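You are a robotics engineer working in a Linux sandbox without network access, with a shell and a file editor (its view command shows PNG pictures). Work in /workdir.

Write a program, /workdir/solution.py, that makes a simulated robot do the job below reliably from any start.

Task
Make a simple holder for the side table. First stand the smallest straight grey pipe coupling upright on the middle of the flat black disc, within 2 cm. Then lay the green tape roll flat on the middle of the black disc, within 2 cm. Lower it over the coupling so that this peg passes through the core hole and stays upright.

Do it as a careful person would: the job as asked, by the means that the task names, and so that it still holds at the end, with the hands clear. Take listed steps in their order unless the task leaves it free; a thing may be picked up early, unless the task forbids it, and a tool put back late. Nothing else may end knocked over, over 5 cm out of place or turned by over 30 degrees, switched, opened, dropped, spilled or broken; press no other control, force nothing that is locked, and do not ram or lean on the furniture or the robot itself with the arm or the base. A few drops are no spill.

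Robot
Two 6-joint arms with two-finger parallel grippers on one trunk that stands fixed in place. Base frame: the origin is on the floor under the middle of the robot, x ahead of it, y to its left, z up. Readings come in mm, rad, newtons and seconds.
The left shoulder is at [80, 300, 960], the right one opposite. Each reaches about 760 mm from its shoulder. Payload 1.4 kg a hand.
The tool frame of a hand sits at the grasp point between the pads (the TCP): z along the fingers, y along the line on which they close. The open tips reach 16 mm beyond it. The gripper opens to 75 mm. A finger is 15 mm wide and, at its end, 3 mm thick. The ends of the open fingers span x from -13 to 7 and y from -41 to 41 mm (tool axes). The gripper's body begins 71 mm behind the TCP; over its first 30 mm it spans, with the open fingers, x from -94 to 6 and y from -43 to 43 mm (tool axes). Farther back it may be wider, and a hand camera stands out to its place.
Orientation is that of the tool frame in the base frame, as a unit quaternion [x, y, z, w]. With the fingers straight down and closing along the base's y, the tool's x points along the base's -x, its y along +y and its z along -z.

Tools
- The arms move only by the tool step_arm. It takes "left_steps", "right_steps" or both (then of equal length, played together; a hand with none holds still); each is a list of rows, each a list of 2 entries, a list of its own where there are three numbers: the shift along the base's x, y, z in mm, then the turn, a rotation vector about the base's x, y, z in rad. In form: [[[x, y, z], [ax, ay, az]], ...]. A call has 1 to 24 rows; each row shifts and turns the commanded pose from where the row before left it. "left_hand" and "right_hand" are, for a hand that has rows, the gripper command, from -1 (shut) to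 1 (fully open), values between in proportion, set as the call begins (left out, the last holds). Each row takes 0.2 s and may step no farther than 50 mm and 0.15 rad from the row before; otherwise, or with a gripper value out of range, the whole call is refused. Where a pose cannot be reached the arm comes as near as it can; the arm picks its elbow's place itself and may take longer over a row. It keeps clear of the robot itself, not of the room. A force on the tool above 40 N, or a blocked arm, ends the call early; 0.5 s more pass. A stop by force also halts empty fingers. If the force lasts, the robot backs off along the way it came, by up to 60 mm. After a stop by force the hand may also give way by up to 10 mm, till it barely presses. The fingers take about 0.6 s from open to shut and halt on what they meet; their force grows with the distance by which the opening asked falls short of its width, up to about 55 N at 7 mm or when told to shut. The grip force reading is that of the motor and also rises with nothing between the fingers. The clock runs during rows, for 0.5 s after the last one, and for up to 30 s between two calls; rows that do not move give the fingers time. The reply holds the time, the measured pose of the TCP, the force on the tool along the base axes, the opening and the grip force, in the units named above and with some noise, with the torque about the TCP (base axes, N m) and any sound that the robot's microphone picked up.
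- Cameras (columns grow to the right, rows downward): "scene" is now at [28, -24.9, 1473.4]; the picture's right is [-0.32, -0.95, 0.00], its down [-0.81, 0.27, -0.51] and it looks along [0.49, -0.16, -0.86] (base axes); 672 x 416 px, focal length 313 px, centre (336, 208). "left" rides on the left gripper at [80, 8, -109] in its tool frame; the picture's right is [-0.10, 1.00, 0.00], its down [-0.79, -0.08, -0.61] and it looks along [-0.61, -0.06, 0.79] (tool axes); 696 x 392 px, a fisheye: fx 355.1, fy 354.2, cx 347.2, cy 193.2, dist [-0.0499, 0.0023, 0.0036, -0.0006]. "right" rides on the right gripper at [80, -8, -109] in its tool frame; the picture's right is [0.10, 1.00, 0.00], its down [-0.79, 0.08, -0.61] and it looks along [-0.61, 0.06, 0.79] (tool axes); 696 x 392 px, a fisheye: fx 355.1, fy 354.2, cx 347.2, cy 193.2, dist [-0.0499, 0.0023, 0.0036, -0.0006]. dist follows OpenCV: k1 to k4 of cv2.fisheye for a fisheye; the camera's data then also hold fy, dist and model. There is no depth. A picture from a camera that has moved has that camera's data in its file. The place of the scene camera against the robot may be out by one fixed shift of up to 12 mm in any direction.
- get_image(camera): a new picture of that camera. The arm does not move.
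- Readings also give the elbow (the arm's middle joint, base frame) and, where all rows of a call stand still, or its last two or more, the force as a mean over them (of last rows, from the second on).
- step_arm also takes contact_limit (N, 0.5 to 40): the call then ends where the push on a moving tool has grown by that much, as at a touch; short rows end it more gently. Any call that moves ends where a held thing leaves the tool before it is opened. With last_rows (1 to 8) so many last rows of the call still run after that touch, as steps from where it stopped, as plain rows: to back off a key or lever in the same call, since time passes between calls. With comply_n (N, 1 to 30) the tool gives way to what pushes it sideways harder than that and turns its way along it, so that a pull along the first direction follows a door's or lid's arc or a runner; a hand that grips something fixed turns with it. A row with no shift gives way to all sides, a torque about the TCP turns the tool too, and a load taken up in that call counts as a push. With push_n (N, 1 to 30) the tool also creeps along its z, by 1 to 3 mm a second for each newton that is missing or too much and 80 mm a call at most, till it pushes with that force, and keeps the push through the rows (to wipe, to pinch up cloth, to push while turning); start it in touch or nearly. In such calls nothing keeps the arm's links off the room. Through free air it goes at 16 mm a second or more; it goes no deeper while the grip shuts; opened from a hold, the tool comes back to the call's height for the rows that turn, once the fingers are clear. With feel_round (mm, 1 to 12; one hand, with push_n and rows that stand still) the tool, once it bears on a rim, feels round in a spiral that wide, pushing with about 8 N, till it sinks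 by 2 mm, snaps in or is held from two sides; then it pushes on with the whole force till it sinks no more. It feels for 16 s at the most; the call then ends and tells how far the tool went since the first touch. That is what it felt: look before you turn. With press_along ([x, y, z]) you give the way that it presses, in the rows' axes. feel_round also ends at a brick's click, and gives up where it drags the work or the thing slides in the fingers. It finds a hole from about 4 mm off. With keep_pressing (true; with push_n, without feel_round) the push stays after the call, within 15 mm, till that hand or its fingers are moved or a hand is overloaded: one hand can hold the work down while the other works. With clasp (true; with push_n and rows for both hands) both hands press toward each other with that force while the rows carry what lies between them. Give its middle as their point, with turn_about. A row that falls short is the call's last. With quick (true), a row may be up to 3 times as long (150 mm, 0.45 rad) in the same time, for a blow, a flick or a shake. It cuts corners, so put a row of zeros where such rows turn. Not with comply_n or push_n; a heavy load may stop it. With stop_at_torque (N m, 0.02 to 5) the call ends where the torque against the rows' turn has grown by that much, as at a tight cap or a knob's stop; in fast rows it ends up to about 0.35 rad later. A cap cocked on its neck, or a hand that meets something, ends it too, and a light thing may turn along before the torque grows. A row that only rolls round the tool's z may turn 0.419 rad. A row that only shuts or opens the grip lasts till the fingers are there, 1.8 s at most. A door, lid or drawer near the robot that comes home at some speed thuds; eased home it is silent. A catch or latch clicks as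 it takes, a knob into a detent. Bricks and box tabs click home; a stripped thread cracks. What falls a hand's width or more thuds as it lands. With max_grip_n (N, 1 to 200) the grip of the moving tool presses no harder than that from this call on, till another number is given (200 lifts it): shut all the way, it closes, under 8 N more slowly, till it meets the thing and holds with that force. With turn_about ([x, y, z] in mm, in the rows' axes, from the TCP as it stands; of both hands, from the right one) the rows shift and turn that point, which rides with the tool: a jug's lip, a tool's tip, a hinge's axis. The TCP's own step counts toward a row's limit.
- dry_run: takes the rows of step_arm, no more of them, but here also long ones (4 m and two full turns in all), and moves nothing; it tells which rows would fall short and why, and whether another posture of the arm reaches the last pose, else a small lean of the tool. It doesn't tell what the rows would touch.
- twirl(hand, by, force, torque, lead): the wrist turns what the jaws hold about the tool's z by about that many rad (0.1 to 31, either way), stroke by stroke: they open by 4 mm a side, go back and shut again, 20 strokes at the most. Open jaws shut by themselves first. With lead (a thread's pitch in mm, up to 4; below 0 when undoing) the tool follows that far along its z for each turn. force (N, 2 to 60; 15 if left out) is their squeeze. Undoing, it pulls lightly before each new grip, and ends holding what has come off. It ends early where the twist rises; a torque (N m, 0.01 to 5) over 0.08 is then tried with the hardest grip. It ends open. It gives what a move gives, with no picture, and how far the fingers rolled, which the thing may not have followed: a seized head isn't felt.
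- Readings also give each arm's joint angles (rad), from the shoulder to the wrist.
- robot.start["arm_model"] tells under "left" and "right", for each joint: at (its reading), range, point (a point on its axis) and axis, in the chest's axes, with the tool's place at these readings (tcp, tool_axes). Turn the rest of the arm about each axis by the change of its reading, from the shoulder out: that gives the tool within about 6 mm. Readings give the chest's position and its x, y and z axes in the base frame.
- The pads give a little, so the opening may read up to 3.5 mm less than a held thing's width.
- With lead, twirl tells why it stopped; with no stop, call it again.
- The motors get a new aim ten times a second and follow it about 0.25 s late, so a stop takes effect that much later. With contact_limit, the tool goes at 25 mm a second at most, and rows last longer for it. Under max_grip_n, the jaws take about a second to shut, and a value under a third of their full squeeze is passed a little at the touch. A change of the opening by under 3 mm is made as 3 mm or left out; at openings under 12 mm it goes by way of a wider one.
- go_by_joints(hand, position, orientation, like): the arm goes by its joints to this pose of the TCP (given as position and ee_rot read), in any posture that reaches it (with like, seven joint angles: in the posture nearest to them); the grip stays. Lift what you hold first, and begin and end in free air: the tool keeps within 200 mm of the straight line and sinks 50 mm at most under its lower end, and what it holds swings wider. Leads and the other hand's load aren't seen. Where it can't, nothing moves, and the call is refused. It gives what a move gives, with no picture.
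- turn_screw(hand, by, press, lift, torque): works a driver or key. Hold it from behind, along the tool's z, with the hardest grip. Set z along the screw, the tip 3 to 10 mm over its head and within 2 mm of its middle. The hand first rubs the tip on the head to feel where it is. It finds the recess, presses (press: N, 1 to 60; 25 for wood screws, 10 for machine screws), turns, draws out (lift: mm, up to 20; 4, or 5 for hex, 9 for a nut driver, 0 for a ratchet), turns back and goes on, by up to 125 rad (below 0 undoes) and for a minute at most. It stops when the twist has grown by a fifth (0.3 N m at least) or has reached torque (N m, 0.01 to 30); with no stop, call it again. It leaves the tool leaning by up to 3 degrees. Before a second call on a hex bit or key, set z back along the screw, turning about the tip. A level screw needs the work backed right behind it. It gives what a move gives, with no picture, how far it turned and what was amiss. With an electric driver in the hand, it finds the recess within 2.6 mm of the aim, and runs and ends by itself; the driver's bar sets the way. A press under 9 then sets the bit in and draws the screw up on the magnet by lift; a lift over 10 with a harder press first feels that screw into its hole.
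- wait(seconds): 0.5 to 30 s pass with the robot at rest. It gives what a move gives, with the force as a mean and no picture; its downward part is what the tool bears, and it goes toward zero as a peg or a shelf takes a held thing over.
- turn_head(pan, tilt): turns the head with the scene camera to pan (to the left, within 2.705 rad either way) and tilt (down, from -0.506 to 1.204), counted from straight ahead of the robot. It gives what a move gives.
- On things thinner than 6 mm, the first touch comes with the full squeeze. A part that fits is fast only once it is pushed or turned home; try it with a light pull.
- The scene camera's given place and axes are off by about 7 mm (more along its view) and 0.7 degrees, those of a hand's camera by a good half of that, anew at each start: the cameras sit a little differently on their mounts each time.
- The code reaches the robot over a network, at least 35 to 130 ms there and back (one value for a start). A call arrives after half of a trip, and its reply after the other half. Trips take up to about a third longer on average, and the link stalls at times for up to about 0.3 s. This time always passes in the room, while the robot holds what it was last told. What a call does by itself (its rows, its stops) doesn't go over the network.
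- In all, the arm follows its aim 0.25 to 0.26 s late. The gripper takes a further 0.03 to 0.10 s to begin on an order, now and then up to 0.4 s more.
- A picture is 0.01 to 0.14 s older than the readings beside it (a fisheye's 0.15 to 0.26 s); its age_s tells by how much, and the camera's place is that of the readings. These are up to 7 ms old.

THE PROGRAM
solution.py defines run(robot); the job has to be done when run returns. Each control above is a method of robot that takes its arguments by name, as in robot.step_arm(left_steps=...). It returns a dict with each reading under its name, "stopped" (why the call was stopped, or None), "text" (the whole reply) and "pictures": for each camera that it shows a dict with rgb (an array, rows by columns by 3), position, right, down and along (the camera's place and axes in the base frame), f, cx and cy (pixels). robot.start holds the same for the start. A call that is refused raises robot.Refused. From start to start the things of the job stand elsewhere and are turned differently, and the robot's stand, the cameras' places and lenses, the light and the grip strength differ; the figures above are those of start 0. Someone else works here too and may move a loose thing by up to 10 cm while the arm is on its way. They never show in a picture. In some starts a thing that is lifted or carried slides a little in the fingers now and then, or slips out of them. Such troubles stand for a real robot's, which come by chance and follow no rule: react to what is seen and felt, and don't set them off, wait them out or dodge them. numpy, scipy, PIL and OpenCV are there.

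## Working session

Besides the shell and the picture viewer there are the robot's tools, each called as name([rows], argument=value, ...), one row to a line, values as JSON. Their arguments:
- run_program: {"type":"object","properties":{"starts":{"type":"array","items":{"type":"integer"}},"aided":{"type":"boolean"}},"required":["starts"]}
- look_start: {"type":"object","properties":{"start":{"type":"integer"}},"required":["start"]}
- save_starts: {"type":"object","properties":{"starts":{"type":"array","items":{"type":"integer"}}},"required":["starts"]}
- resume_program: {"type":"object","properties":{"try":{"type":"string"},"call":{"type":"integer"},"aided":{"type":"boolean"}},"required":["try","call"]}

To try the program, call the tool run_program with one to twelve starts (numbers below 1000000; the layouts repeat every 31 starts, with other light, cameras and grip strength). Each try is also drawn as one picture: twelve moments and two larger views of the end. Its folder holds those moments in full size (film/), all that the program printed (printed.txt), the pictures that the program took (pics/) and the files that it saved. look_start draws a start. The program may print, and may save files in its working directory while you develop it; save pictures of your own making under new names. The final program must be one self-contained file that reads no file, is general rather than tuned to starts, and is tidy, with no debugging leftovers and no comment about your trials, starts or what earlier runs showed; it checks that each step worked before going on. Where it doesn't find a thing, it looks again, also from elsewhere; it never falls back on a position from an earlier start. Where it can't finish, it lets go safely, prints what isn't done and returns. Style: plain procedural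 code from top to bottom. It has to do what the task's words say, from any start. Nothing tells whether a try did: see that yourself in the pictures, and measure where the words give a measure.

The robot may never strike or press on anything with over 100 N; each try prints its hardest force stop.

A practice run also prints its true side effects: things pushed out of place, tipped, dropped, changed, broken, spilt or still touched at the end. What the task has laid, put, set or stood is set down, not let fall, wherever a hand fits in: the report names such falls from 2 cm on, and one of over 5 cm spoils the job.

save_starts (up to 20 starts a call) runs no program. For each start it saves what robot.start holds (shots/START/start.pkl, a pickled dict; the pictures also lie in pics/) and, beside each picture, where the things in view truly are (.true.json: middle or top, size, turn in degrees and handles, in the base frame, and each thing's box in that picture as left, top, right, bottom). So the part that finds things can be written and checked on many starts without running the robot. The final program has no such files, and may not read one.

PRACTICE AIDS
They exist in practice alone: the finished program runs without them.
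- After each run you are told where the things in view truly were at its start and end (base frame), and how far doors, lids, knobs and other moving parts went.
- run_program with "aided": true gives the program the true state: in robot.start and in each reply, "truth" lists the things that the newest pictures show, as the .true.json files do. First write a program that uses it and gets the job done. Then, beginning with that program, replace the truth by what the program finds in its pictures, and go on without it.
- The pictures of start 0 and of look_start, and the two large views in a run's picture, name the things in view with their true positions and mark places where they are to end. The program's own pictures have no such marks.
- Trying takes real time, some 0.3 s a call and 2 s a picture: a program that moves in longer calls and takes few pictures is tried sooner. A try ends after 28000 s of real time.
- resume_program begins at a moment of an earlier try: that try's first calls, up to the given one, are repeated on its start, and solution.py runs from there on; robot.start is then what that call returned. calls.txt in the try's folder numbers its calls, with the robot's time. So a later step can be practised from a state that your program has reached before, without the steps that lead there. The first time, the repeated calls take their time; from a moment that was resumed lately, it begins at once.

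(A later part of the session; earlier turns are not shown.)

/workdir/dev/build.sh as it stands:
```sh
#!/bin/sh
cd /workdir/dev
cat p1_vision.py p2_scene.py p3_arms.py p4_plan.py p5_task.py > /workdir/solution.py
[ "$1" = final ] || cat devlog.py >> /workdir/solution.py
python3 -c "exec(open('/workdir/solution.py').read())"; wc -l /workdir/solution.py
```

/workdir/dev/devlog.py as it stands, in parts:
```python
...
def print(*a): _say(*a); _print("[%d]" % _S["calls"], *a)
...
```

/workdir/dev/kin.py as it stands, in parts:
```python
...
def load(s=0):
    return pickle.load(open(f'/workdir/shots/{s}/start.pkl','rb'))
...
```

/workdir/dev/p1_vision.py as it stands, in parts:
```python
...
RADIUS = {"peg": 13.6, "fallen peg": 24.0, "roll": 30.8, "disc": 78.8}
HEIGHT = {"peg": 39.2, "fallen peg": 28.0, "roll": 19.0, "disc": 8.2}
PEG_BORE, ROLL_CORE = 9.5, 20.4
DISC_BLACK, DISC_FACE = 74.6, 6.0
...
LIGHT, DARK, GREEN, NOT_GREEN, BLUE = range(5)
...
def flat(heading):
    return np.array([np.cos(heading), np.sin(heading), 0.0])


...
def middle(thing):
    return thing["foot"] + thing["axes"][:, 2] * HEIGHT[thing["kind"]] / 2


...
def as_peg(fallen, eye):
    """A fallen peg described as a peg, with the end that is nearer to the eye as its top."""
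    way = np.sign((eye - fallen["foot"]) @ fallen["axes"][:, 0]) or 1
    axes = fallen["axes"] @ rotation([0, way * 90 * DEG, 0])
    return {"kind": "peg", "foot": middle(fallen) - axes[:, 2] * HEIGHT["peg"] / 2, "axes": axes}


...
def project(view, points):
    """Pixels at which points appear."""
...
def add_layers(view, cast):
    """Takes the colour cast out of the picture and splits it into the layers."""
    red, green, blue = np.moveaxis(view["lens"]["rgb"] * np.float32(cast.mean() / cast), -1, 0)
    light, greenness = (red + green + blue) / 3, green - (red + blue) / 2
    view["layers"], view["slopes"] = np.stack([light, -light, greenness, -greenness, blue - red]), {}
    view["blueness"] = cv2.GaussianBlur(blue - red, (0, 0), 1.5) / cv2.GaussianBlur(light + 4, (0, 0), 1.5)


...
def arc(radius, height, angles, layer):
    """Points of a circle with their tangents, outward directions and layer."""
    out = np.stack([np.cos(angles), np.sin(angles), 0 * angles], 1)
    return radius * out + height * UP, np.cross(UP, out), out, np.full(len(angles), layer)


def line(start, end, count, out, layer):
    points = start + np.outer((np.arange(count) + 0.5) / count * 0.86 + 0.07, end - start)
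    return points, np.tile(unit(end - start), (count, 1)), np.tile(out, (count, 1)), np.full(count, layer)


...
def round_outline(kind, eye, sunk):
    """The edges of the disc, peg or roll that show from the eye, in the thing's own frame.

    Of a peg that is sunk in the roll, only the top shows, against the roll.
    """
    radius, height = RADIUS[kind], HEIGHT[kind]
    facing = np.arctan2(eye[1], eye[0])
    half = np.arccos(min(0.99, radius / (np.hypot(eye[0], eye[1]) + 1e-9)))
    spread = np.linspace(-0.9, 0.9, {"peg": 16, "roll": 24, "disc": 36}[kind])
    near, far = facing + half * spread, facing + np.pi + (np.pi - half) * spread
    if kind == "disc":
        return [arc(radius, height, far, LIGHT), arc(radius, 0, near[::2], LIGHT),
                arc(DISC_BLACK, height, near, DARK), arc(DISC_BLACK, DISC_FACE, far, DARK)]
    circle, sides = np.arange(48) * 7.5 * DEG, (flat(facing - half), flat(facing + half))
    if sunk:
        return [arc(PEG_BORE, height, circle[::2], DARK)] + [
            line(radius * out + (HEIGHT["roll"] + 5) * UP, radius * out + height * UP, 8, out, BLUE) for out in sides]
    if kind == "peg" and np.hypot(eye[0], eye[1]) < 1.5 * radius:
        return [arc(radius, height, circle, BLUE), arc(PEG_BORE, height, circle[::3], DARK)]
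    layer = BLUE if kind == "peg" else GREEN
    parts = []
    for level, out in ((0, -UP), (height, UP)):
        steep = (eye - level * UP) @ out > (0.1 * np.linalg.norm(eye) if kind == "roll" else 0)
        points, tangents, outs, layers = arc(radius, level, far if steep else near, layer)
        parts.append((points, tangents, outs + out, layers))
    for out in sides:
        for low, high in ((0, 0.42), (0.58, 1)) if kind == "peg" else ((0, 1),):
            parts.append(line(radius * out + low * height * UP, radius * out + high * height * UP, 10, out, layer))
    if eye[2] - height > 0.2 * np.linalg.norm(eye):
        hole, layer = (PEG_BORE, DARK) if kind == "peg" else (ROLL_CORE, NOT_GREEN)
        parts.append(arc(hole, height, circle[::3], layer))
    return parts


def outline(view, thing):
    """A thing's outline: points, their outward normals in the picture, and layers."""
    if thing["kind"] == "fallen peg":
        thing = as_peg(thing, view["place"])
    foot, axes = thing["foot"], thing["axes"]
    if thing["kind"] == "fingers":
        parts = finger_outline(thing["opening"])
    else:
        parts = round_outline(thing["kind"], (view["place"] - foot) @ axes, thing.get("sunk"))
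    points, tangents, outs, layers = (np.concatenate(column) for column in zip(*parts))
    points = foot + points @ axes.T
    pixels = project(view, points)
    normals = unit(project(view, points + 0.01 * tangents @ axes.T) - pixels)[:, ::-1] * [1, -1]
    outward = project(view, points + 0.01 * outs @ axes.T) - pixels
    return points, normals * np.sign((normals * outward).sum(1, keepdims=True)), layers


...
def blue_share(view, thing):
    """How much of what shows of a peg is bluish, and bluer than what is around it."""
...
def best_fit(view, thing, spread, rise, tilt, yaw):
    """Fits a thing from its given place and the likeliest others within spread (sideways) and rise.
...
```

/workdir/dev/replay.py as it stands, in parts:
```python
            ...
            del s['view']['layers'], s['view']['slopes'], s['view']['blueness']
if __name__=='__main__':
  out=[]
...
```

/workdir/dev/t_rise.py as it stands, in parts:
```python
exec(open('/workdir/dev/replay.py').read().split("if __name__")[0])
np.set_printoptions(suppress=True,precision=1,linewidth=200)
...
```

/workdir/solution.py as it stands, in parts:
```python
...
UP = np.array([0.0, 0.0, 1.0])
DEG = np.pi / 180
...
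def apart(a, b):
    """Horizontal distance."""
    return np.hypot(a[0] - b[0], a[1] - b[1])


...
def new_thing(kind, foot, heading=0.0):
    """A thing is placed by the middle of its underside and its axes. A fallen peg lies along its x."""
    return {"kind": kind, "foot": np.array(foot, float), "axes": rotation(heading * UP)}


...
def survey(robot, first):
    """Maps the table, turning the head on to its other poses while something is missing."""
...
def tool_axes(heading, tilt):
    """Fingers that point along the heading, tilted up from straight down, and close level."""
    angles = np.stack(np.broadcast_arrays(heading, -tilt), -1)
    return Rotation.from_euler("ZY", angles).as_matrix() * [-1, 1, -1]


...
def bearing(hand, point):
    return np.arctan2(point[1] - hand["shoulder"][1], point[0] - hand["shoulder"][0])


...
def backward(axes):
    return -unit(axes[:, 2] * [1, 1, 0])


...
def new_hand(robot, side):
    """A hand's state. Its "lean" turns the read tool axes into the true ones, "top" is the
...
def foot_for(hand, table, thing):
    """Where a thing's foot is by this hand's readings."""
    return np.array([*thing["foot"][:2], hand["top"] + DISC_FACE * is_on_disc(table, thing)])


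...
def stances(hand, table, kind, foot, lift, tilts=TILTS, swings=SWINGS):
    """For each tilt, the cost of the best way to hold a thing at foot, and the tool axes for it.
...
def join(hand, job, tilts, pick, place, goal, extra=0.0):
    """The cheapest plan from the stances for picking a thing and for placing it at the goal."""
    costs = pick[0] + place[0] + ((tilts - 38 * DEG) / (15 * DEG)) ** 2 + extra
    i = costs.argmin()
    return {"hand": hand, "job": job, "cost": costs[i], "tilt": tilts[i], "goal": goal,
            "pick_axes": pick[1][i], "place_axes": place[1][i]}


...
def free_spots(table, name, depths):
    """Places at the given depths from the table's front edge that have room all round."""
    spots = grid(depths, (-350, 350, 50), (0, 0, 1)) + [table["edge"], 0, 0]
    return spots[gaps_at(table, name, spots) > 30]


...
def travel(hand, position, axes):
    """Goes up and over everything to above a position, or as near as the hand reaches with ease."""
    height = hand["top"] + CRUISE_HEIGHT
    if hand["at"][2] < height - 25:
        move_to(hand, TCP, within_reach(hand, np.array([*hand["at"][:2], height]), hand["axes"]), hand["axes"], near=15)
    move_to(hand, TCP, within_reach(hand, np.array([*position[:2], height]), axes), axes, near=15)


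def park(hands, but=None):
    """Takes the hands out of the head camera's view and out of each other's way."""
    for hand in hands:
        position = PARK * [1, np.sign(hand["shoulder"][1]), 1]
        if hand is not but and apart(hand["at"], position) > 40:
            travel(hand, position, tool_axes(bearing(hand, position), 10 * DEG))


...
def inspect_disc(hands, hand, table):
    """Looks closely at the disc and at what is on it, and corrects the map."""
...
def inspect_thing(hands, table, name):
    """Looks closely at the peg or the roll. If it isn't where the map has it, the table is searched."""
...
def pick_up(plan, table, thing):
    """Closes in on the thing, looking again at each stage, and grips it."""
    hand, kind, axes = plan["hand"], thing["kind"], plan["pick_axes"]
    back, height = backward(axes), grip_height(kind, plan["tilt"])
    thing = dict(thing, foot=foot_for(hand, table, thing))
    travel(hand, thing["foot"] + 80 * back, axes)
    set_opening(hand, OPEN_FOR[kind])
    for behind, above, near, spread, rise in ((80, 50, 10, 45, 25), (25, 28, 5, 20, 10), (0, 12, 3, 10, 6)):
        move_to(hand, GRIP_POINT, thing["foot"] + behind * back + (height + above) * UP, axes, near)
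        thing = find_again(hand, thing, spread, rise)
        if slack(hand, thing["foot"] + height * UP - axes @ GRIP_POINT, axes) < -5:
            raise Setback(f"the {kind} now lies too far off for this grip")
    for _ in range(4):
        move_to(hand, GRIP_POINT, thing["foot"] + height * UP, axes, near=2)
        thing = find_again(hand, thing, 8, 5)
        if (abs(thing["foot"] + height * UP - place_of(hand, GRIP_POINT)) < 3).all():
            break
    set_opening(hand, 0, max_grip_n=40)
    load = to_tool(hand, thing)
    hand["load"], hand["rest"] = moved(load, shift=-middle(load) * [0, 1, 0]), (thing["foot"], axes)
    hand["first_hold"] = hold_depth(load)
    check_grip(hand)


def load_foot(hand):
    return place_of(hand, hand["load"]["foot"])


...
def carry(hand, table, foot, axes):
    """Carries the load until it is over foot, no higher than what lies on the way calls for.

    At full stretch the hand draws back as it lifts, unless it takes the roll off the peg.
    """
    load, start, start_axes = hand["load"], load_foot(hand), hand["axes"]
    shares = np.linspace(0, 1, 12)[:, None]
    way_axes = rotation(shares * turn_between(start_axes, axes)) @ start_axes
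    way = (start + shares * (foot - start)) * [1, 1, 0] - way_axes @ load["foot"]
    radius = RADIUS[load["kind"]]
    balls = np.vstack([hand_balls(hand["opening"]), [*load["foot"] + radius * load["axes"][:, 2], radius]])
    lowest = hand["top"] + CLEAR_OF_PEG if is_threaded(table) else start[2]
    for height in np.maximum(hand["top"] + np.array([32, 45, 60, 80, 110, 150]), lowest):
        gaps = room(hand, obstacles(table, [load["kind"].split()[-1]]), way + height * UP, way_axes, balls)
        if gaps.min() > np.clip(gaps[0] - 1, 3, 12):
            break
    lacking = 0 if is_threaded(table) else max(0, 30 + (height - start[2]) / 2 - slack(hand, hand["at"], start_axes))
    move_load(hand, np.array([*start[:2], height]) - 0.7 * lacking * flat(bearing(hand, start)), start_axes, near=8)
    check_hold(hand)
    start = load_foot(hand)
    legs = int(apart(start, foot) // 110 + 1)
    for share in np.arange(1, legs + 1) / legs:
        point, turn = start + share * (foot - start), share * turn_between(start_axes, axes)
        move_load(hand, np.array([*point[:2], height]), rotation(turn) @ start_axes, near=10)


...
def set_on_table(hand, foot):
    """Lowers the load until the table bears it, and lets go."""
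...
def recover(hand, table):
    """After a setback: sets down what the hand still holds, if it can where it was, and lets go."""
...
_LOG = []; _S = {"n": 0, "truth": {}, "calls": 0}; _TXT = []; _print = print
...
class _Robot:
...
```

View /tmp/m.png

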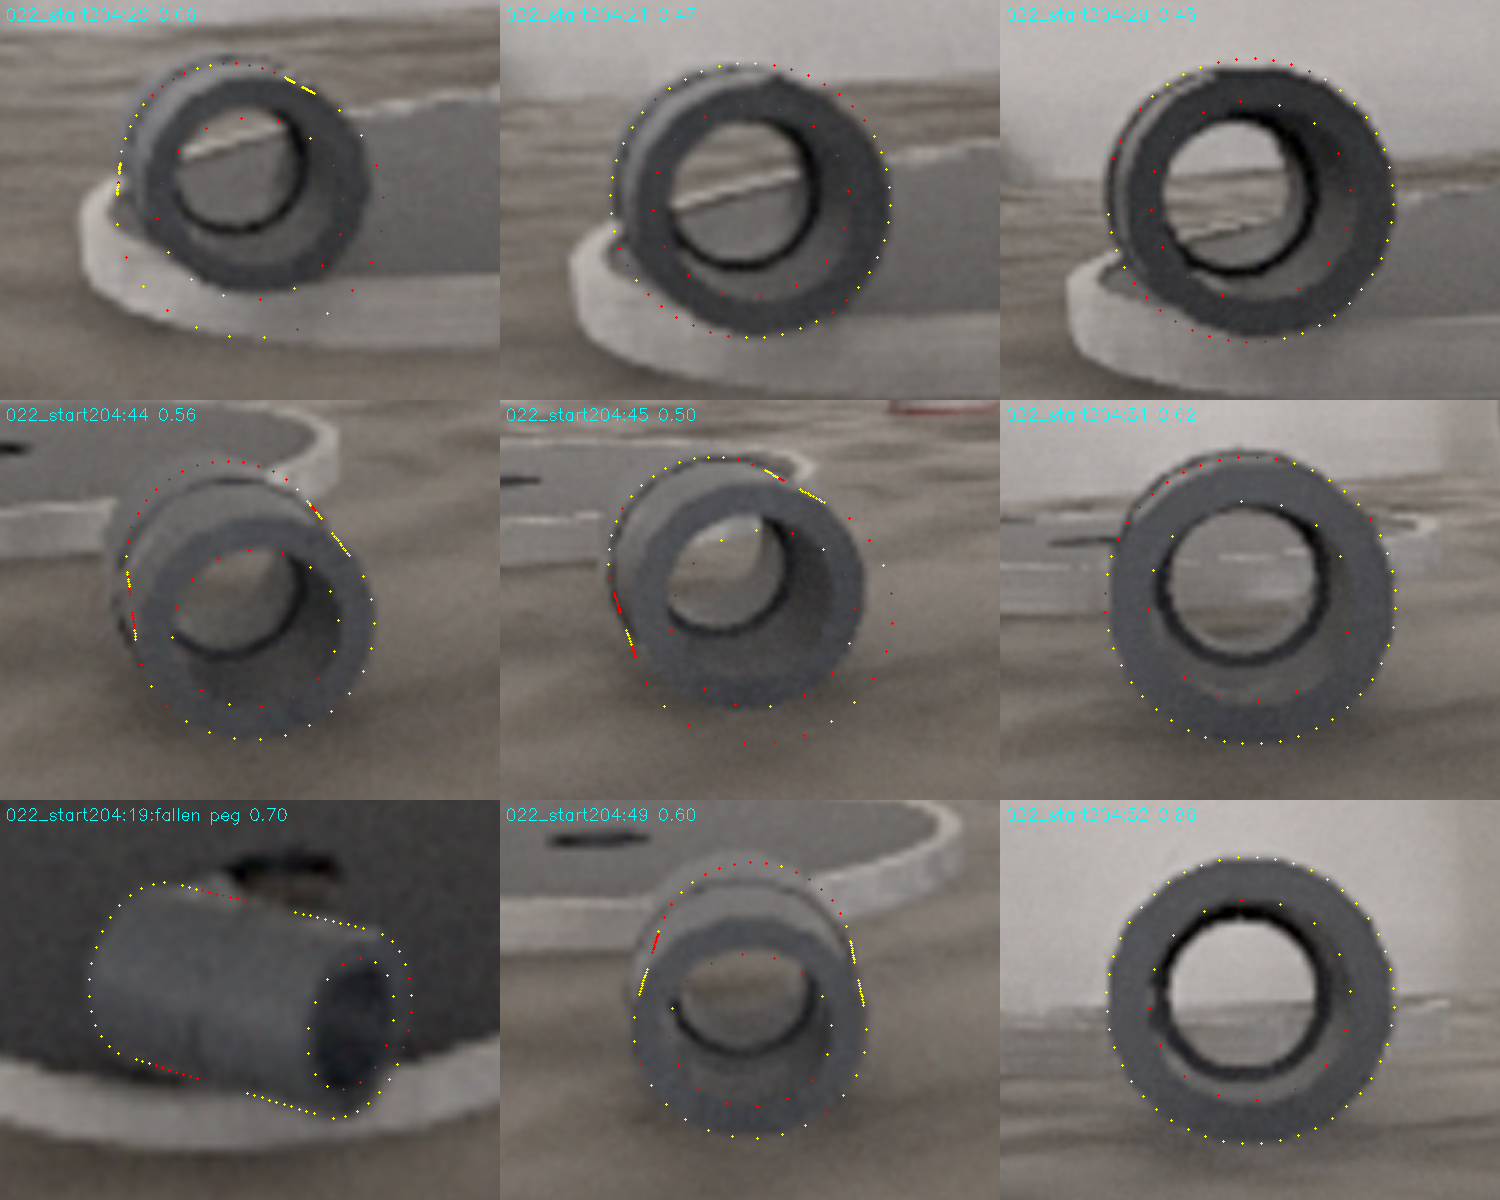

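resume_program(try="022_start204", call=40, aided=true)

```text
start 204: the program ran to its end; ended at 825 s after 523 calls; force stops 0; side effects: coupling tipped; picture: runs/023_start204/film.png
truly, at the start (base frame, mm): pipe coupling middle [544.0, 145.0, 880.0], turned -34.0 degrees; reactor disc middle [735.0, 75.0, 863.0], turned -3.0 degrees; insulating tape middle [563.0, -114.0, 869.0], turned -12.0 degrees; thread tape middle [772.0, -200.0, 868.0], turned -180.0 degrees
truly, at the end (base frame, mm): pipe coupling middle [725.0, 80.0, 886.0], turned -93.0 degrees; reactor disc middle [735.0, 75.0, 863.0], turned -3.0 degrees; insulating tape middle [727.0, 79.0, 876.0], turned -19.0 degrees
[16] PLAN left stand peg cost 2.9 tilt 62 [529.  53.] -> [721.  66.]
[40] Setback: the left hand was stopped: stopped in row 6 (left hand): the held thing left the tool; the commanded pose is now the measured one.
[62] PLAN left right fallen peg cost 15.9 tilt 54 [625.  10.] -> [550. 200.]
[68] Setback: the fallen peg isn't seen where it was.
[86] PLAN left right fallen peg cost 14.7 tilt 54 [626.  21.] -> [548. 200.]
[92] Setback: the fallen peg isn't seen where it was.
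[109] PLAN right shift fallen peg cost 24.4 tilt 48 [626.  12.] -> [ 588. -250.]
[162] PLAN right right fallen peg cost 9.6 tilt 54 [ 620. -240.] -> [ 548. -350.]
[167] Setback: the fallen peg isn't seen where it was.
[180] PLAN right right fallen peg cost 17.1 tilt 54 [ 606. -241.] -> [ 547. -350.]
[185] Setback: the fallen peg isn't seen where it was.
[198] PLAN right shift fallen peg cost 18.4 tilt 38 [ 612. -240.] -> [ 589. -250.]
[257] PLAN right right fallen peg cost 7.4 tilt 54 [ 597. -250.] -> [ 549. -350.]
[329] PLAN right shift peg cost 2.9 tilt 38 [ 549. -350.] -> [529.   0.]
[391] PLAN left stand peg cost 2.9 tilt 62 [531.   8.] -> [722.  66.]
[451] PLAN left thread roll cost 7.2 tilt 58 [ 560. -118.] -> [724.  70.]
[523] Done: the coupling stands on the middle of the disc, with the roll around it.
[523] cpu 87 pics 94
```

```bash
cd /workdir/runs; ls 023_start204 012_start30; python3 - <<'E'
import pickle
for r in ('023_start204','012_start30','019_start25'):
    log=pickle.load(open(r+'/log.pkl','rb'))['log']; last=None
    for i,(n,k,rep) in enumerate(log):
        for t in rep.get('truth',[]) or []:
            if t['name']=='pipe coupling' and max(t['size'])<50:
                key=(round(t['tilt']/30))
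                if key!=last: print(r,i+1,t['centre'],t['tilt'],t['yaw'],t['size'])
                last=key
E
```

```text
012_start30:
calls.txt
dev.txt
film
film.png
log.pkl
pics
printed.txt
solution.py

023_start204:
calls.txt
dev.txt
film
film.png
log.pkl
pics
printed.txt
solution.py
023_start204 1 [531.0, 63.0, 880.0] 0 -34.0 [28.0, 27.0, 39.0]
023_start204 40 [619.0, 7.0, 874.0] 90 -144.0 [28.0, 27.0, 39.0]
023_start204 293 [535.0, -339.0, 998.0] 175 -142.0 [28.0, 27.0, 39.0]
012_start30 1 [661.0, 253.0, 880.0] 0 8.0 [28.0, 27.0, 39.0]
012_start30 68 [547.0, 269.0, 875.0] 88 -77.0 [28.0, 27.0, 39.0]
012_start30 109 [531.0, 194.0, 1000.0] 2 -68.0 [28.0, 27.0, 39.0]
019_start25 1 [662.0, 281.0, 880.0] 0 118.0 [28.0, 27.0, 39.0]
019_start25 44 [592.0, 167.0, 875.0] 93 142.0 [28.0, 27.0, 39.0]
019_start25 172 [511.0, 100.0, 994.0] 8 71.0 [28.0, 27.0, 39.0]
```

```bash
cd /workdir/dev; cat > t_ends.py <<'E'
exec(open('/workdir/dev/replay.py').read().split("if __name__")[0])
ims=[]
for f in sorted(glob.glob('../runs/018_*/log.pkl')+glob.glob('../runs/014_*/log.pkl')+glob.glob('../runs/023_*/log.pkl')):
    d=pickle.load(open(f,'rb')); got=[]
    for n,ss in d['seeks']:
        for s in ss:
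            if s['thing']['kind']=='peg' and s['args'][:2]==(8,5) and s['truth'] and s['ok']: got.append(s)
    for s in (got[:1] if '023' not in f else [got[0],got[-1]]):
        v=s['view'];t=s['found'];px=project(v,outline(v,t)[0]);c=(px.min(0)+px.max(0))/2;half=max(px.max(0)-px.min(0))*.56;z=140/half
        M=np.array([[-z,0,107+z*c[0]],[0,-z,140+z*c[1]]])
        im=cv2.warpAffine(v['lens']['rgb'][...,::-1].astype(np.float32),M,(214,280),flags=cv2.INTER_CUBIC)
        m=np.median(im[90:200,70:140]);im=np.clip(im/m*120,0,255).astype(np.uint8)
        e=v['place']-t['foot'];rel=(np.degrees(np.arctan2(e[1],e[0]))-s['truth']['yaw'])%360
        cv2.putText(im,'%d t%d'%(rel,s['truth']['tilt']),(5,20),0,.55,(255,255,0),1);ims.append((rel+s['truth']['tilt']//90*1000,im))
ims=[i for _,i in sorted(ims,key=lambda a:a[0])]
while len(ims)%7: ims.append(ims[0]*0)
cv2.imwrite('/tmp/m.png',np.vstack([np.hstack(ims[i:i+7]) for i in range(0,len(ims),7)]))
E
python3 t_ends.py
```

```text
(no output)
```

View /tmp/m.png

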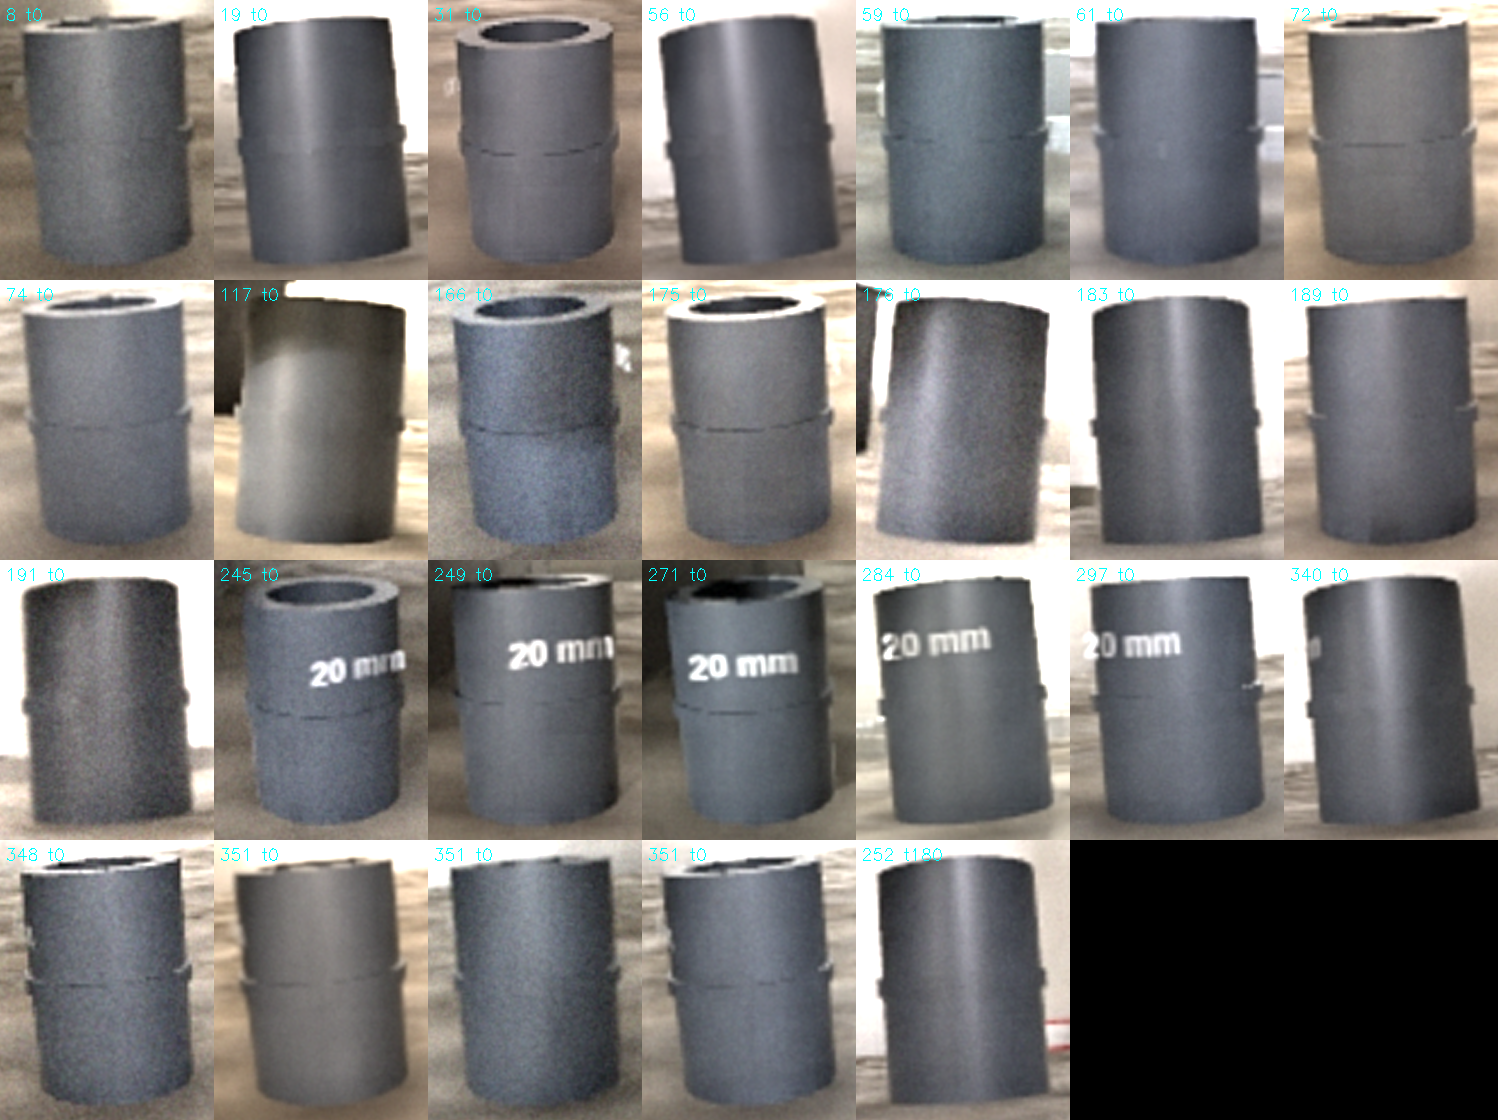

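```bash
cd /workdir/dev; cat > shuttle.py <<'E'


# ---- practice harness (development only): shuttles the peg and notes how slips end
def _shuttle(robot):
    global print
    hands = [new_hand(robot, side) for side in ("left", "right")]; hand = hands[0]
    park(hands); table = survey(robot, 0); inspect_disc(hands, hand, table); inspect_thing(hands, table, "peg")
    def truth():
        r = robot.get_image(camera="scene"); t = [t for t in r["truth"] if t["name"] == "pipe coupling" and max(t["size"]) < 50]
        if not t: r = robot.get_image(camera="left"); t = [t for t in r["truth"] if t["name"] == "pipe coupling" and max(t["size"]) < 50]
        return t and t[0]
    out = []
    for n in range(N_CYCLES):
        peg = table["peg"]; spots = free_spots(table, "peg", (95, 135, 40)); spots = spots[(spots[:, 1] > 0)]
        goal = spots[np.argmin(abs(np.linalg.norm(spots[:, :2] - peg["foot"][:2], axis=1) - 160))] + hand["top"] * UP
        tilts = np.array([TEST_TILTS[n % len(TEST_TILTS)]]) * DEG
        plan = join(hand, "shift", tilts, stances(hand, table, "peg", foot_for(hand, table, peg), 0, tilts), stances(hand, table, "peg", goal, 12, tilts), goal)
        c0 = None
        try:
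            pick_up(plan, table, peg); z0 = hand["at"][2]; c0 = len(_LOG); p0 = hand["at"]
            carry(hand, table, goal, plan["place_axes"]); zs = [round(l[2]["left_position"][2] - z0) for l in _LOG[c0:] if l[0] == "step_arm"]
            set_on_table(hand, goal); _print("ok", zs); where = goal
        except Setback as e:
            zs = c0 and [round(l[2]["left_position"][2] - z0) for l in _LOG[c0:] if l[0] == "step_arm"]; at = hand["at"]; where = hand["load"] and load_foot(hand)
            if hand["load"]: recover(hand, table)
            travel(hand, hand["at"] + 100 * backward(hand["axes"]), tool_axes(bearing(hand, hand["at"]), 25 * DEG))
            t = truth()
            _print("SETBACK", str(e)[-75:-35] if len(str(e)) > 75 else e, "tilt", round(tilts[0] / DEG), zs, "gone", c0 and round(apart(at, p0)), "->", t and (t["tilt"], c0 and (np.array(t["centre"]) - where)[:2].round()))
            if not t or t["tilt"] > 10: return
            where = np.array(t["centre"])
        table["peg"] = new_thing("peg", where)
def run(robot): _shuttle(_Robot(robot))
E
cat > mk_shuttle.sh <<'E'
#!/bin/sh
cd /workdir/dev; ./build.sh >/dev/null; cat shuttle.py >> ../solution.py; printf "N_CYCLES=${N:-12}\nTEST_TILTS=(40,58,50)\n$1\n" >> ../solution.py
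E
chmod +x mk_shuttle.sh; ./mk_shuttle.sh
```

```text
(no output)
```

resume_program(try="015_start59", call=1, aided=true)

```text
start 59: the program ran to its end; ended at 64 s after 46 calls; force stops 0; side effects: coupling tipped; pipe coupling was let fall 5 cm into its place; picture: runs/024_start59/film.png
truly, at the start (base frame, mm): pipe coupling middle [571.0, 259.0, 880.0], turned -179.0 degrees; reactor disc middle [654.0, 86.0, 863.0], turned -19.0 degrees; insulating tape middle [618.0, -233.0, 869.0], turned -100.0 degrees; thread tape middle [780.0, -199.0, 868.0], turned -180.0 degrees
truly, at the end (base frame, mm): pipe coupling middle [721.0, 285.0, 880.0], turned 8.0 degrees; reactor disc middle [654.0, 86.0, 863.0], turned -19.0 degrees; insulating tape middle [618.0, -233.0, 869.0], turned -100.0 degrees; parts tray middle [770.0, 570.0, 915.0], turned -177.0 degrees; pipe elbow middle [838.0, 588.0, 880.0], turned 177.0 degrees
SETBACK ): the held thing left the tool; the com tilt 40 [13, 34, 44] gone 95 -> (180, array([ 60., -10.]))
```

```bash
cd /workdir/dev; python3 - <<'E'
s=open('shuttle.py').read()
s=s.replace('if not t or t["tilt"] > 10: return','if not t or 10 < t["tilt"] < 170: return')
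open('shuttle.py','w').write(s)
E
./mk_shuttle.sh; sed -i 's/max_grip_n=40/max_grip_n=10/' ../solution.py
```

```text
(no output)
```

resume_program(try="015_start59", call=1, aided=true)

```text
start 59: the program ran to its end; ended at 63 s after 45 calls; force stops 0; side effects: coupling tipped; pipe coupling was let fall 5 cm into its place; picture: runs/025_start59/film.png
truly, at the start (base frame, mm): pipe coupling middle [571.0, 259.0, 880.0], turned -179.0 degrees; reactor disc middle [654.0, 86.0, 863.0], turned -19.0 degrees; insulating tape middle [618.0, -233.0, 869.0], turned -100.0 degrees; thread tape middle [780.0, -199.0, 868.0], turned -180.0 degrees
truly, at the end (base frame, mm): pipe coupling middle [681.0, 224.0, 875.0], turned 107.0 degrees; reactor disc middle [654.0, 86.0, 863.0], turned -19.0 degrees; insulating tape middle [618.0, -233.0, 869.0], turned -100.0 degrees; parts tray middle [770.0, 570.0, 915.0], turned -177.0 degrees; pipe elbow middle [838.0, 588.0, 880.0], turned 177.0 degrees
SETBACK ): the held thing left the tool; the com tilt 40 [21, 34, 41] gone 105 -> (88, array([ 16., -72.]))
```

```bash
cd /workdir/dev; ./mk_shuttle.sh; sed -i 's/np.array(\[32, 45, 60, 80, 110, 150\])/np.array([12, 32, 45, 60, 80, 110, 150])/; s|apart(start, foot) // 110 + 1|apart(start, foot) // 35 + 1|; s/rotation(turn) @ start_axes, near=10)/rotation(turn) @ start_axes, near=20)/' ../solution.py; grep -c "12, 32\|// 35\|near=20" ../solution.py
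```

```text
3
```

resume_program(try="015_start59", call=1, aided=true)

```text
start 59: the program ran to its end; ended at 546 s after 532 calls; force stops 0; side effects: none; picture: runs/026_start59/film.png
truly, at the start (base frame, mm): pipe coupling middle [571.0, 259.0, 880.0], turned -179.0 degrees; reactor disc middle [654.0, 86.0, 863.0], turned -19.0 degrees; insulating tape middle [618.0, -233.0, 869.0], turned -100.0 degrees; thread tape middle [780.0, -199.0, 868.0], turned -180.0 degrees
truly, at the end (base frame, mm): pipe coupling middle [626.0, 250.0, 880.0], turned 173.0 degrees; reactor disc middle [654.0, 86.0, 863.0], turned -19.0 degrees; insulating tape middle [618.0, -233.0, 869.0], turned -100.0 degrees; pipe elbow middle [836.0, 495.0, 883.0], turned -167.0 degrees; parts tray middle [770.0, 570.0, 915.0], turned -177.0 degrees; pipe coupling middle [741.0, 629.0, 892.0], turned -176.0 degrees; pipe elbow middle [838.0, 588.0, 880.0], turned 177.0 degrees
ok [0, 10, 17, 13, 10]
ok [1, 2, 8, 10]
ok [1, 4, 24, 9]
ok [7, 4, 13]
ok [1, 2, 22, 10]
ok [1, 4, 8, 10]
ok [1, 3, 10, 16, 20]
ok [1, 2, 9, 10]
ok [1, 6, 23, 10]
ok [4, 3, 11]
ok [1, 1, 4, 23, 11]
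ok [0, 7, 4, 11]
```

```bash
cd /workdir/dev; rm shuttle.py mk_shuttle.sh; ./build.sh; cat > t_end.py <<'E'
import sys
src=''.join(open('/workdir/dev/'+f).read() for f in('p1_vision.py','p2_scene.py','p3_arms.py'))
import pickle,glob
exec(src)
np.set_printoptions(suppress=True,linewidth=200,precision=1)
YAW=float(sys.argv[1])*DEG; TILT=float(sys.argv[2])*DEG; V=len(sys.argv)>3
rows=[]
for f in sorted(glob.glob('../runs/0[012]*/log.pkl')):
    try: txt=open(f.replace('log.pkl','dev.txt')).read()
    except: continue
    if ' fallen peg cost' not in txt: continue
    for n,ss in pickle.load(open(f,'rb'))['seeks']:
        for s in ss:
            if s['thing']['kind']=='fallen peg' and len(s['args'])==4 and s['args'][3]<5*DEG and s['args'][2]<2*DEG:
                v=s['view'];add_layers(v,s['cast'])
                t=best_fit(v,s['thing'],*s['args'][:2],TILT,YAW)
                p=as_peg(t,v['place']);eye=(v['place']-p['foot'])@p['axes'];ang=np.degrees(np.arctan2(np.hypot(*eye[:2]),eye[2]))
                e=middle(t)-s['truth']['centre'] if s['truth'] else middle(t)*np.nan
                eo=middle(s['found'])-s['truth']['centre'] if s['truth'] else e
                rows.append((ang,t['share'],s['found']['share'],np.linalg.norm(e),np.linalg.norm(eo)))
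                if V and ang<30: print(f.split('/')[2],n,'ang %.0f'%ang,'share %.2f (%.2f) hits %.0f blue %.2f'%(t['share'],s['found']['share'],t['hits'],blue_share(v,t)),e if s['truth'] else t['foot'],eo if s['truth'] else '')
r=np.array(rows)
for m in (r[:,0]<30,r[:,0]>=30):
    q=r[m];print(len(q),'share new %.2f old %.2f'%(q[:,1].mean(),q[:,2].mean()),'below .5: %d / %d'%((q[:,1]<=.5).sum(),(q[:,2]<=.5).sum()),'err>12: %d / %d'%((q[:,3]>12).sum(),(q[:,4]>12).sum()))
E
python3 t_end.py 1 1 v
```

```text
1350 /workdir/solution.py
010_start13 5 ang 20 share 0.39 (0.39) hits 34 blue 0.93 [7.6 2.1 0.6] [7.6 2.1 0.6]
010_start13 9 ang 10 share 0.57 (0.57) hits 50 blue 0.88 [11.   8.6  1.4] [11.   8.6  1.4]
010_start13 10 ang 11 share 0.22 (0.22) hits 19 blue 0.53 [ 8.3 25.1 -3.2] [ 8.3 25.1 -3.2]
010_start13 14 ang 20 share 0.49 (0.49) hits 43 blue 0.93 [-0.2 -4.8  4. ] [-0.2 -4.8  4. ]
010_start13 28 ang 10 share 0.75 (0.75) hits 66 blue 1.00 [-3.6  6.2  8.8] [-3.6  6.2  8.8]
010_start13 29 ang 7 share 0.59 (0.59) hits 52 blue 1.00 [-1.5 -2.7  7.1] [-1.5 -2.7  7.1]
010_start13 30 ang 2 share 0.83 (0.83) hits 53 blue 1.00 [-4.1 -1.4  8.3] [-4.1 -1.4  8.3]
010_start13 31 ang 3 share 0.78 (0.78) hits 50 blue 1.00 [-3.7 -1.9  7.9] [-3.7 -1.9  7.9]
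012_start30 18 ang 13 share 0.76 (0.76) hits 67 blue 1.00 [-1.4 -1.8  3. ] [-1.4 -1.8  3. ]
012_start30 19 ang 8 share 0.70 (0.70) hits 62 blue 1.00 [0.1 0.3 2. ] [0.1 0.3 2. ]
012_start30 20 ang 6 share 0.72 (0.72) hits 46 blue 1.00 [-1.2 -0.2  2.8] [-1.2 -0.2  2.8]
012_start30 21 ang 5 share 0.89 (0.89) hits 57 blue 1.00 [-0.6 -0.5  1.9] [-0.6 -0.5  1.9]
019_start25 28 ang 10 share 0.70 (0.70) hits 62 blue 1.00 [ 2.8  2.4 -3.8] [ 2.8  2.4 -3.8]
019_start25 29 ang 10 share 0.67 (0.67) hits 59 blue 1.00 [-0.5 -0.2 -6.2] [-0.5 -0.2 -6.2]
019_start25 30 ang 5 share 0.64 (0.64) hits 41 blue 1.00 [-2.5  2.4 -7.2] [-2.5  2.4 -7.2]
019_start25 31 ang 4 share 0.72 (0.72) hits 46 blue 1.00 [-1.3  3.7 -8. ] [-1.3  3.7 -8. ]
022_start204 20 ang 6 share 0.66 (0.66) hits 58 blue 1.00 [634.4  80.3 872. ] 
022_start204 21 ang 3 share 0.47 (0.47) hits 30 blue 1.00 [652.9  89.8 871.7] 
022_start204 27 ang 7 share 0.65 (0.65) hits 57 blue 1.00 [633.2  79.1 873. ] 
022_start204 28 ang 3 share 0.53 (0.53) hits 34 blue 1.00 [652.2  89.4 871.5] 
022_start204 29 ang 2 share 0.45 (0.45) hits 29 blue 1.00 [659.   94.3 871.4] 
022_start204 44 ang 13 share 0.56 (0.56) hits 49 blue 1.00 [591.5 156.9 868. ] 
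022_start204 45 ang 12 share 0.50 (0.50) hits 44 blue 1.00 [580.5 165.3 869. ] 
022_start204 49 ang 13 share 0.60 (0.60) hits 53 blue 1.00 [592.8 154.1 867.5] 
022_start204 50 ang 7 share 0.73 (0.73) hits 64 blue 1.00 [590.7 152.1 867.9] 
022_start204 51 ang 4 share 0.62 (0.62) hits 40 blue 1.00 [589.1 153.3 867.8] 
022_start204 52 ang 2 share 0.86 (0.86) hits 55 blue 1.00 [590.  152.1 868.4] 
023_start204 14 ang 19 share 0.42 (0.42) hits 37 blue 1.00 [  8.2 -18.3   2.5] [  8.2 -18.3   2.5]
023_start204 19 ang 10 share 0.49 (0.49) hits 43 blue 1.00 [-17.2   9.1  13.9] [-17.2   9.1  13.9]
023_start204 33 ang 20 share 0.37 (0.37) hits 32 blue 0.74 [ 72.8 -26.5 -13.9] [ 72.8 -26.5 -13.9]
023_start204 37 ang 17 share 0.39 (0.39) hits 34 blue 0.88 [ 9.1 -1.6  0.1] [ 9.1 -1.6  0.1]
023_start204 41 ang 27 share 0.55 (0.55) hits 48 blue 1.00 [4.4 2.5 0.3] [4.4 2.5 0.3]
023_start204 42 ang 22 share 0.66 (0.66) hits 58 blue 1.00 [ 1.5 -0.4  3.4] [ 1.5 -0.4  3.4]
023_start204 43 ang 19 share 0.66 (0.66) hits 58 blue 1.00 [ 1.  -0.9  4.3] [ 1.  -0.9  4.3]
023_start204 44 ang 14 share 0.53 (0.53) hits 47 blue 1.00 [-0.5 -1.2  4.5] [-0.5 -1.2  4.5]
023_start204 50 ang 11 share 0.66 (0.66) hits 58 blue 0.99 [ 1.2 -0.6  4.9] [ 1.2 -0.6  4.9]
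023_start204 51 ang 6 share 0.70 (0.70) hits 62 blue 1.00 [-0.4 -2.8  5.9] [-0.4 -2.8  5.9]
023_start204 52 ang 6 share 0.67 (0.67) hits 43 blue 1.00 [-1.8 -3.6  6.4] [-1.8 -3.6  6.4]
023_start204 53 ang 12 share 0.53 (0.53) hits 47 blue 0.93 [10.   4.5  4.7] [10.   4.5  4.7]
023_start204 54 ang 8 share 0.62 (0.62) hits 40 blue 0.75 [-2.3 -1.1  5.2] [-2.3 -1.1  5.2]
023_start204 55 ang 7 share 0.76 (0.76) hits 48 blue 0.90 [-2.2 -1.4  6. ] [-2.2 -1.4  6. ]
41 share new 0.61 old 0.61 below .5: 10 / 10 err>12: 5 / 5
16 share new 0.88 old 0.88 below .5: 0 / 0 err>12: 2 / 2
```

```bash
cd /workdir/dev; python3 - <<'E'
s=open('p1_vision.py').read()
def rep(a,b):
    global s
    assert s.count(a)==1,a
    s=s.replace(a,b)
old=s[s.index('    radius, height = RADIUS[kind], HEIGHT[kind]\n    facing'):s.index('def outline(view, thing):')]
new='''    radius, height = RADIUS[kind], HEIGHT[kind]
    facing, off_axis = np.arctan2(eye[1], eye[0]), np.hypot(eye[0], eye[1])
    end_on = kind == "peg" and off_axis < 0.4 * np.linalg.norm(eye)
    half = np.arccos(min(0.99, radius / (off_axis + 1e-9)))
    spread = np.linspace(-0.9, 0.9, 30 if end_on else {"peg": 16, "roll": 24, "disc": 36}[kind])
    near, far = facing + half * spread, facing + np.pi + (np.pi - half) * spread
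    if kind == "disc":
        return [arc(radius, height, far, LIGHT), arc(radius, 0, near[::2], LIGHT),
                arc(DISC_BLACK, height, near, DARK), arc(DISC_BLACK, DISC_FACE, far, DARK)]
    circle, sides = np.arange(48) * 7.5 * DEG, (flat(facing - half), flat(facing + half))
    if sunk:
        return [arc(PEG_BORE, height, circle[::2], DARK)] + [
            line(radius * out + (HEIGHT["roll"] + 5) * UP, radius * out + height * UP, 8, out, BLUE) for out in sides]
    if end_on and off_axis < 1.2 * radius:
        return [arc(radius, height, circle, BLUE), arc(PEG_BORE, height, circle[::3], DARK)]
    if end_on:
        near = near[::NEARSTEP]
    layer = BLUE if kind == "peg" else GREEN
    parts = []
    for level, out in ((0, -UP), (height, UP)):
        steep = (eye - level * UP) @ out > (0.1 * np.linalg.norm(eye) if kind == "roll" else 0)
        points, tangents, outs, layers = arc(radius, level, far if steep else near, layer)
        parts.append((points, tangents, outs + out, layers))
    for out in sides:
        for low, high in ((0, 0.42), (0.58, 1)) if kind == "peg" else ((0, 1),):
            ends = radius * out + np.outer([low, high], height * UP)
            parts.append(line(*ends, 2 if end_on else 10, out, layer))
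    if eye[2] - height > 0.2 * np.linalg.norm(eye):
        hole, layer = (PEG_BORE, DARK) if kind == "peg" else (ROLL_CORE, NOT_GREEN)
        parts.append(arc(hole, height, circle[::3], layer))
    return parts


'''
s=s.replace(old,new)
open('p1_vision.py','w').write(s)
E
sed -i 's/^exec(src)/import os; src=src.replace("NEARSTEP",os.environ.get("NS","2"))\nif os.environ.get("NB"): src=src.replace("0.2 * np.linalg.norm(eye):","0.2 * np.linalg.norm(eye) and not end_on:").replace(", arc(PEG_BORE, height, circle[::3], DARK)]","]")\nexec(src)/' t_end.py
for nb in "" 1; do for a in "1 1" "4 2" "8 3"; do echo "NB=$nb $a"; NB=$nb python3 t_end.py $a; done; done
```

```text
NB= 1 1
41 share new 0.61 old 0.61 below .5: 9 / 10 err>12: 5 / 5
16 share new 0.88 old 0.88 below .5: 0 / 0 err>12: 2 / 2
NB= 4 2
41 share new 0.66 old 0.61 below .5: 6 / 10 err>12: 3 / 5
16 share new 0.89 old 0.88 below .5: 0 / 0 err>12: 2 / 2
NB= 8 3
41 share new 0.67 old 0.61 below .5: 5 / 10 err>12: 3 / 5
16 share new 0.89 old 0.88 below .5: 0 / 0 err>12: 2 / 2
NB=1 1 1
41 share new 0.68 old 0.61 below .5: 5 / 10 err>12: 5 / 5
16 share new 0.88 old 0.88 below .5: 0 / 0 err>12: 2 / 2
NB=1 4 2
41 share new 0.75 old 0.61 below .5: 5 / 10 err>12: 3 / 5
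16 share new 0.89 old 0.88 below .5: 0 / 0 err>12: 2 / 2
NB=1 8 3
41 share new 0.72 old 0.61 below .5: 6 / 10 err>12: 3 / 5
16 share new 0.89 old 0.88 below .5: 0 / 0 err>12: 2 / 2
```

```bash
cd /workdir/dev; NB=1 python3 t_end.py 5 2 v | awk '$6<0.62 || /022_/' ; sed -i 's/near\[::NEARSTEP\]/near[::2]/' p1_vision.py; sed -i 's/t=best_fit(v,s\[.thing.\],\*(\*s\[.args.\],DEG)\[:4\])/t=best_fit(v,s["thing"],*s["args"][:2],2*DEG,5*DEG) if s["thing"]["kind"]=="fallen peg" else best_fit(v,s["thing"],*(*s["args"],DEG)[:4])/' show.py; python3 show.py 010_start13:5 010_start13:10 010_start13:14 023_start204:14 023_start204:19 023_start204:33 023_start204:37 022_start204:20 022_start204:21
```

```text
010_start13 5 ang 19 share 0.44 (0.39) hits 23 blue 0.87 [ 0.5 -4.3  4. ] [7.6 2.1 0.6]
010_start13 9 ang 14 share 0.33 (0.57) hits 17 blue 0.62 [-1.5 -3.   2.1] [11.   8.6  1.4]
010_start13 10 ang 12 share 0.22 (0.22) hits 12 blue 0.58 [-4.9  4.9  2.6] [ 8.3 25.1 -3.2]
012_start30 18 ang 15 share 0.58 (0.76) hits 31 blue 0.96 [30.   9.7 -8.4] [-1.4 -1.8  3. ]
022_start204 20 ang 7 share 0.72 (0.66) hits 38 blue 1.00 [665.7  94.3 866. ] 
022_start204 21 ang 4 share 0.78 (0.47) hits 37 blue 0.98 [665.6  94.7 868.1] 
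022_start204 27 ang 4 share 0.90 (0.65) hits 43 blue 1.00 [666.  91. 865.] 
022_start204 28 ang 2 share 0.71 (0.53) hits 34 blue 1.00 [652.7  88.8 871.5] 
022_start204 29 ang 8 share 0.78 (0.45) hits 41 blue 0.98 [664.3  97.9 871.6] 
022_start204 44 ang 10 share 0.81 (0.56) hits 43 blue 1.00 [589.8 158.3 867.7] 
022_start204 45 ang 9 share 0.81 (0.50) hits 43 blue 1.00 [589.8 154.8 868.1] 
022_start204 49 ang 10 share 0.91 (0.60) hits 48 blue 1.00 [590.9 155.9 867.3] 
022_start204 50 ang 8 share 0.89 (0.73) hits 47 blue 1.00 [591.1 154.9 868.5] 
022_start204 51 ang 11 share 0.54 (0.62) hits 28 blue 0.89 [583.4 153.9 868. ] 
022_start204 52 ang 2 share 1.00 (0.86) hits 48 blue 1.00 [590.1 152.1 868.4] 
023_start204 19 ang 12 share 0.00 (0.49) hits 0 blue 0.74 [ 78.3 -50.8 -18.3] [-17.2   9.1  13.9]
023_start204 33 ang 16 share 0.58 (0.37) hits 31 blue 1.00 [ 6.1  0.1 -0.4] [ 72.8 -26.5 -13.9]
41 share new 0.75 old 0.61 below .5: 4 / 10 err>12: 2 / 5
```

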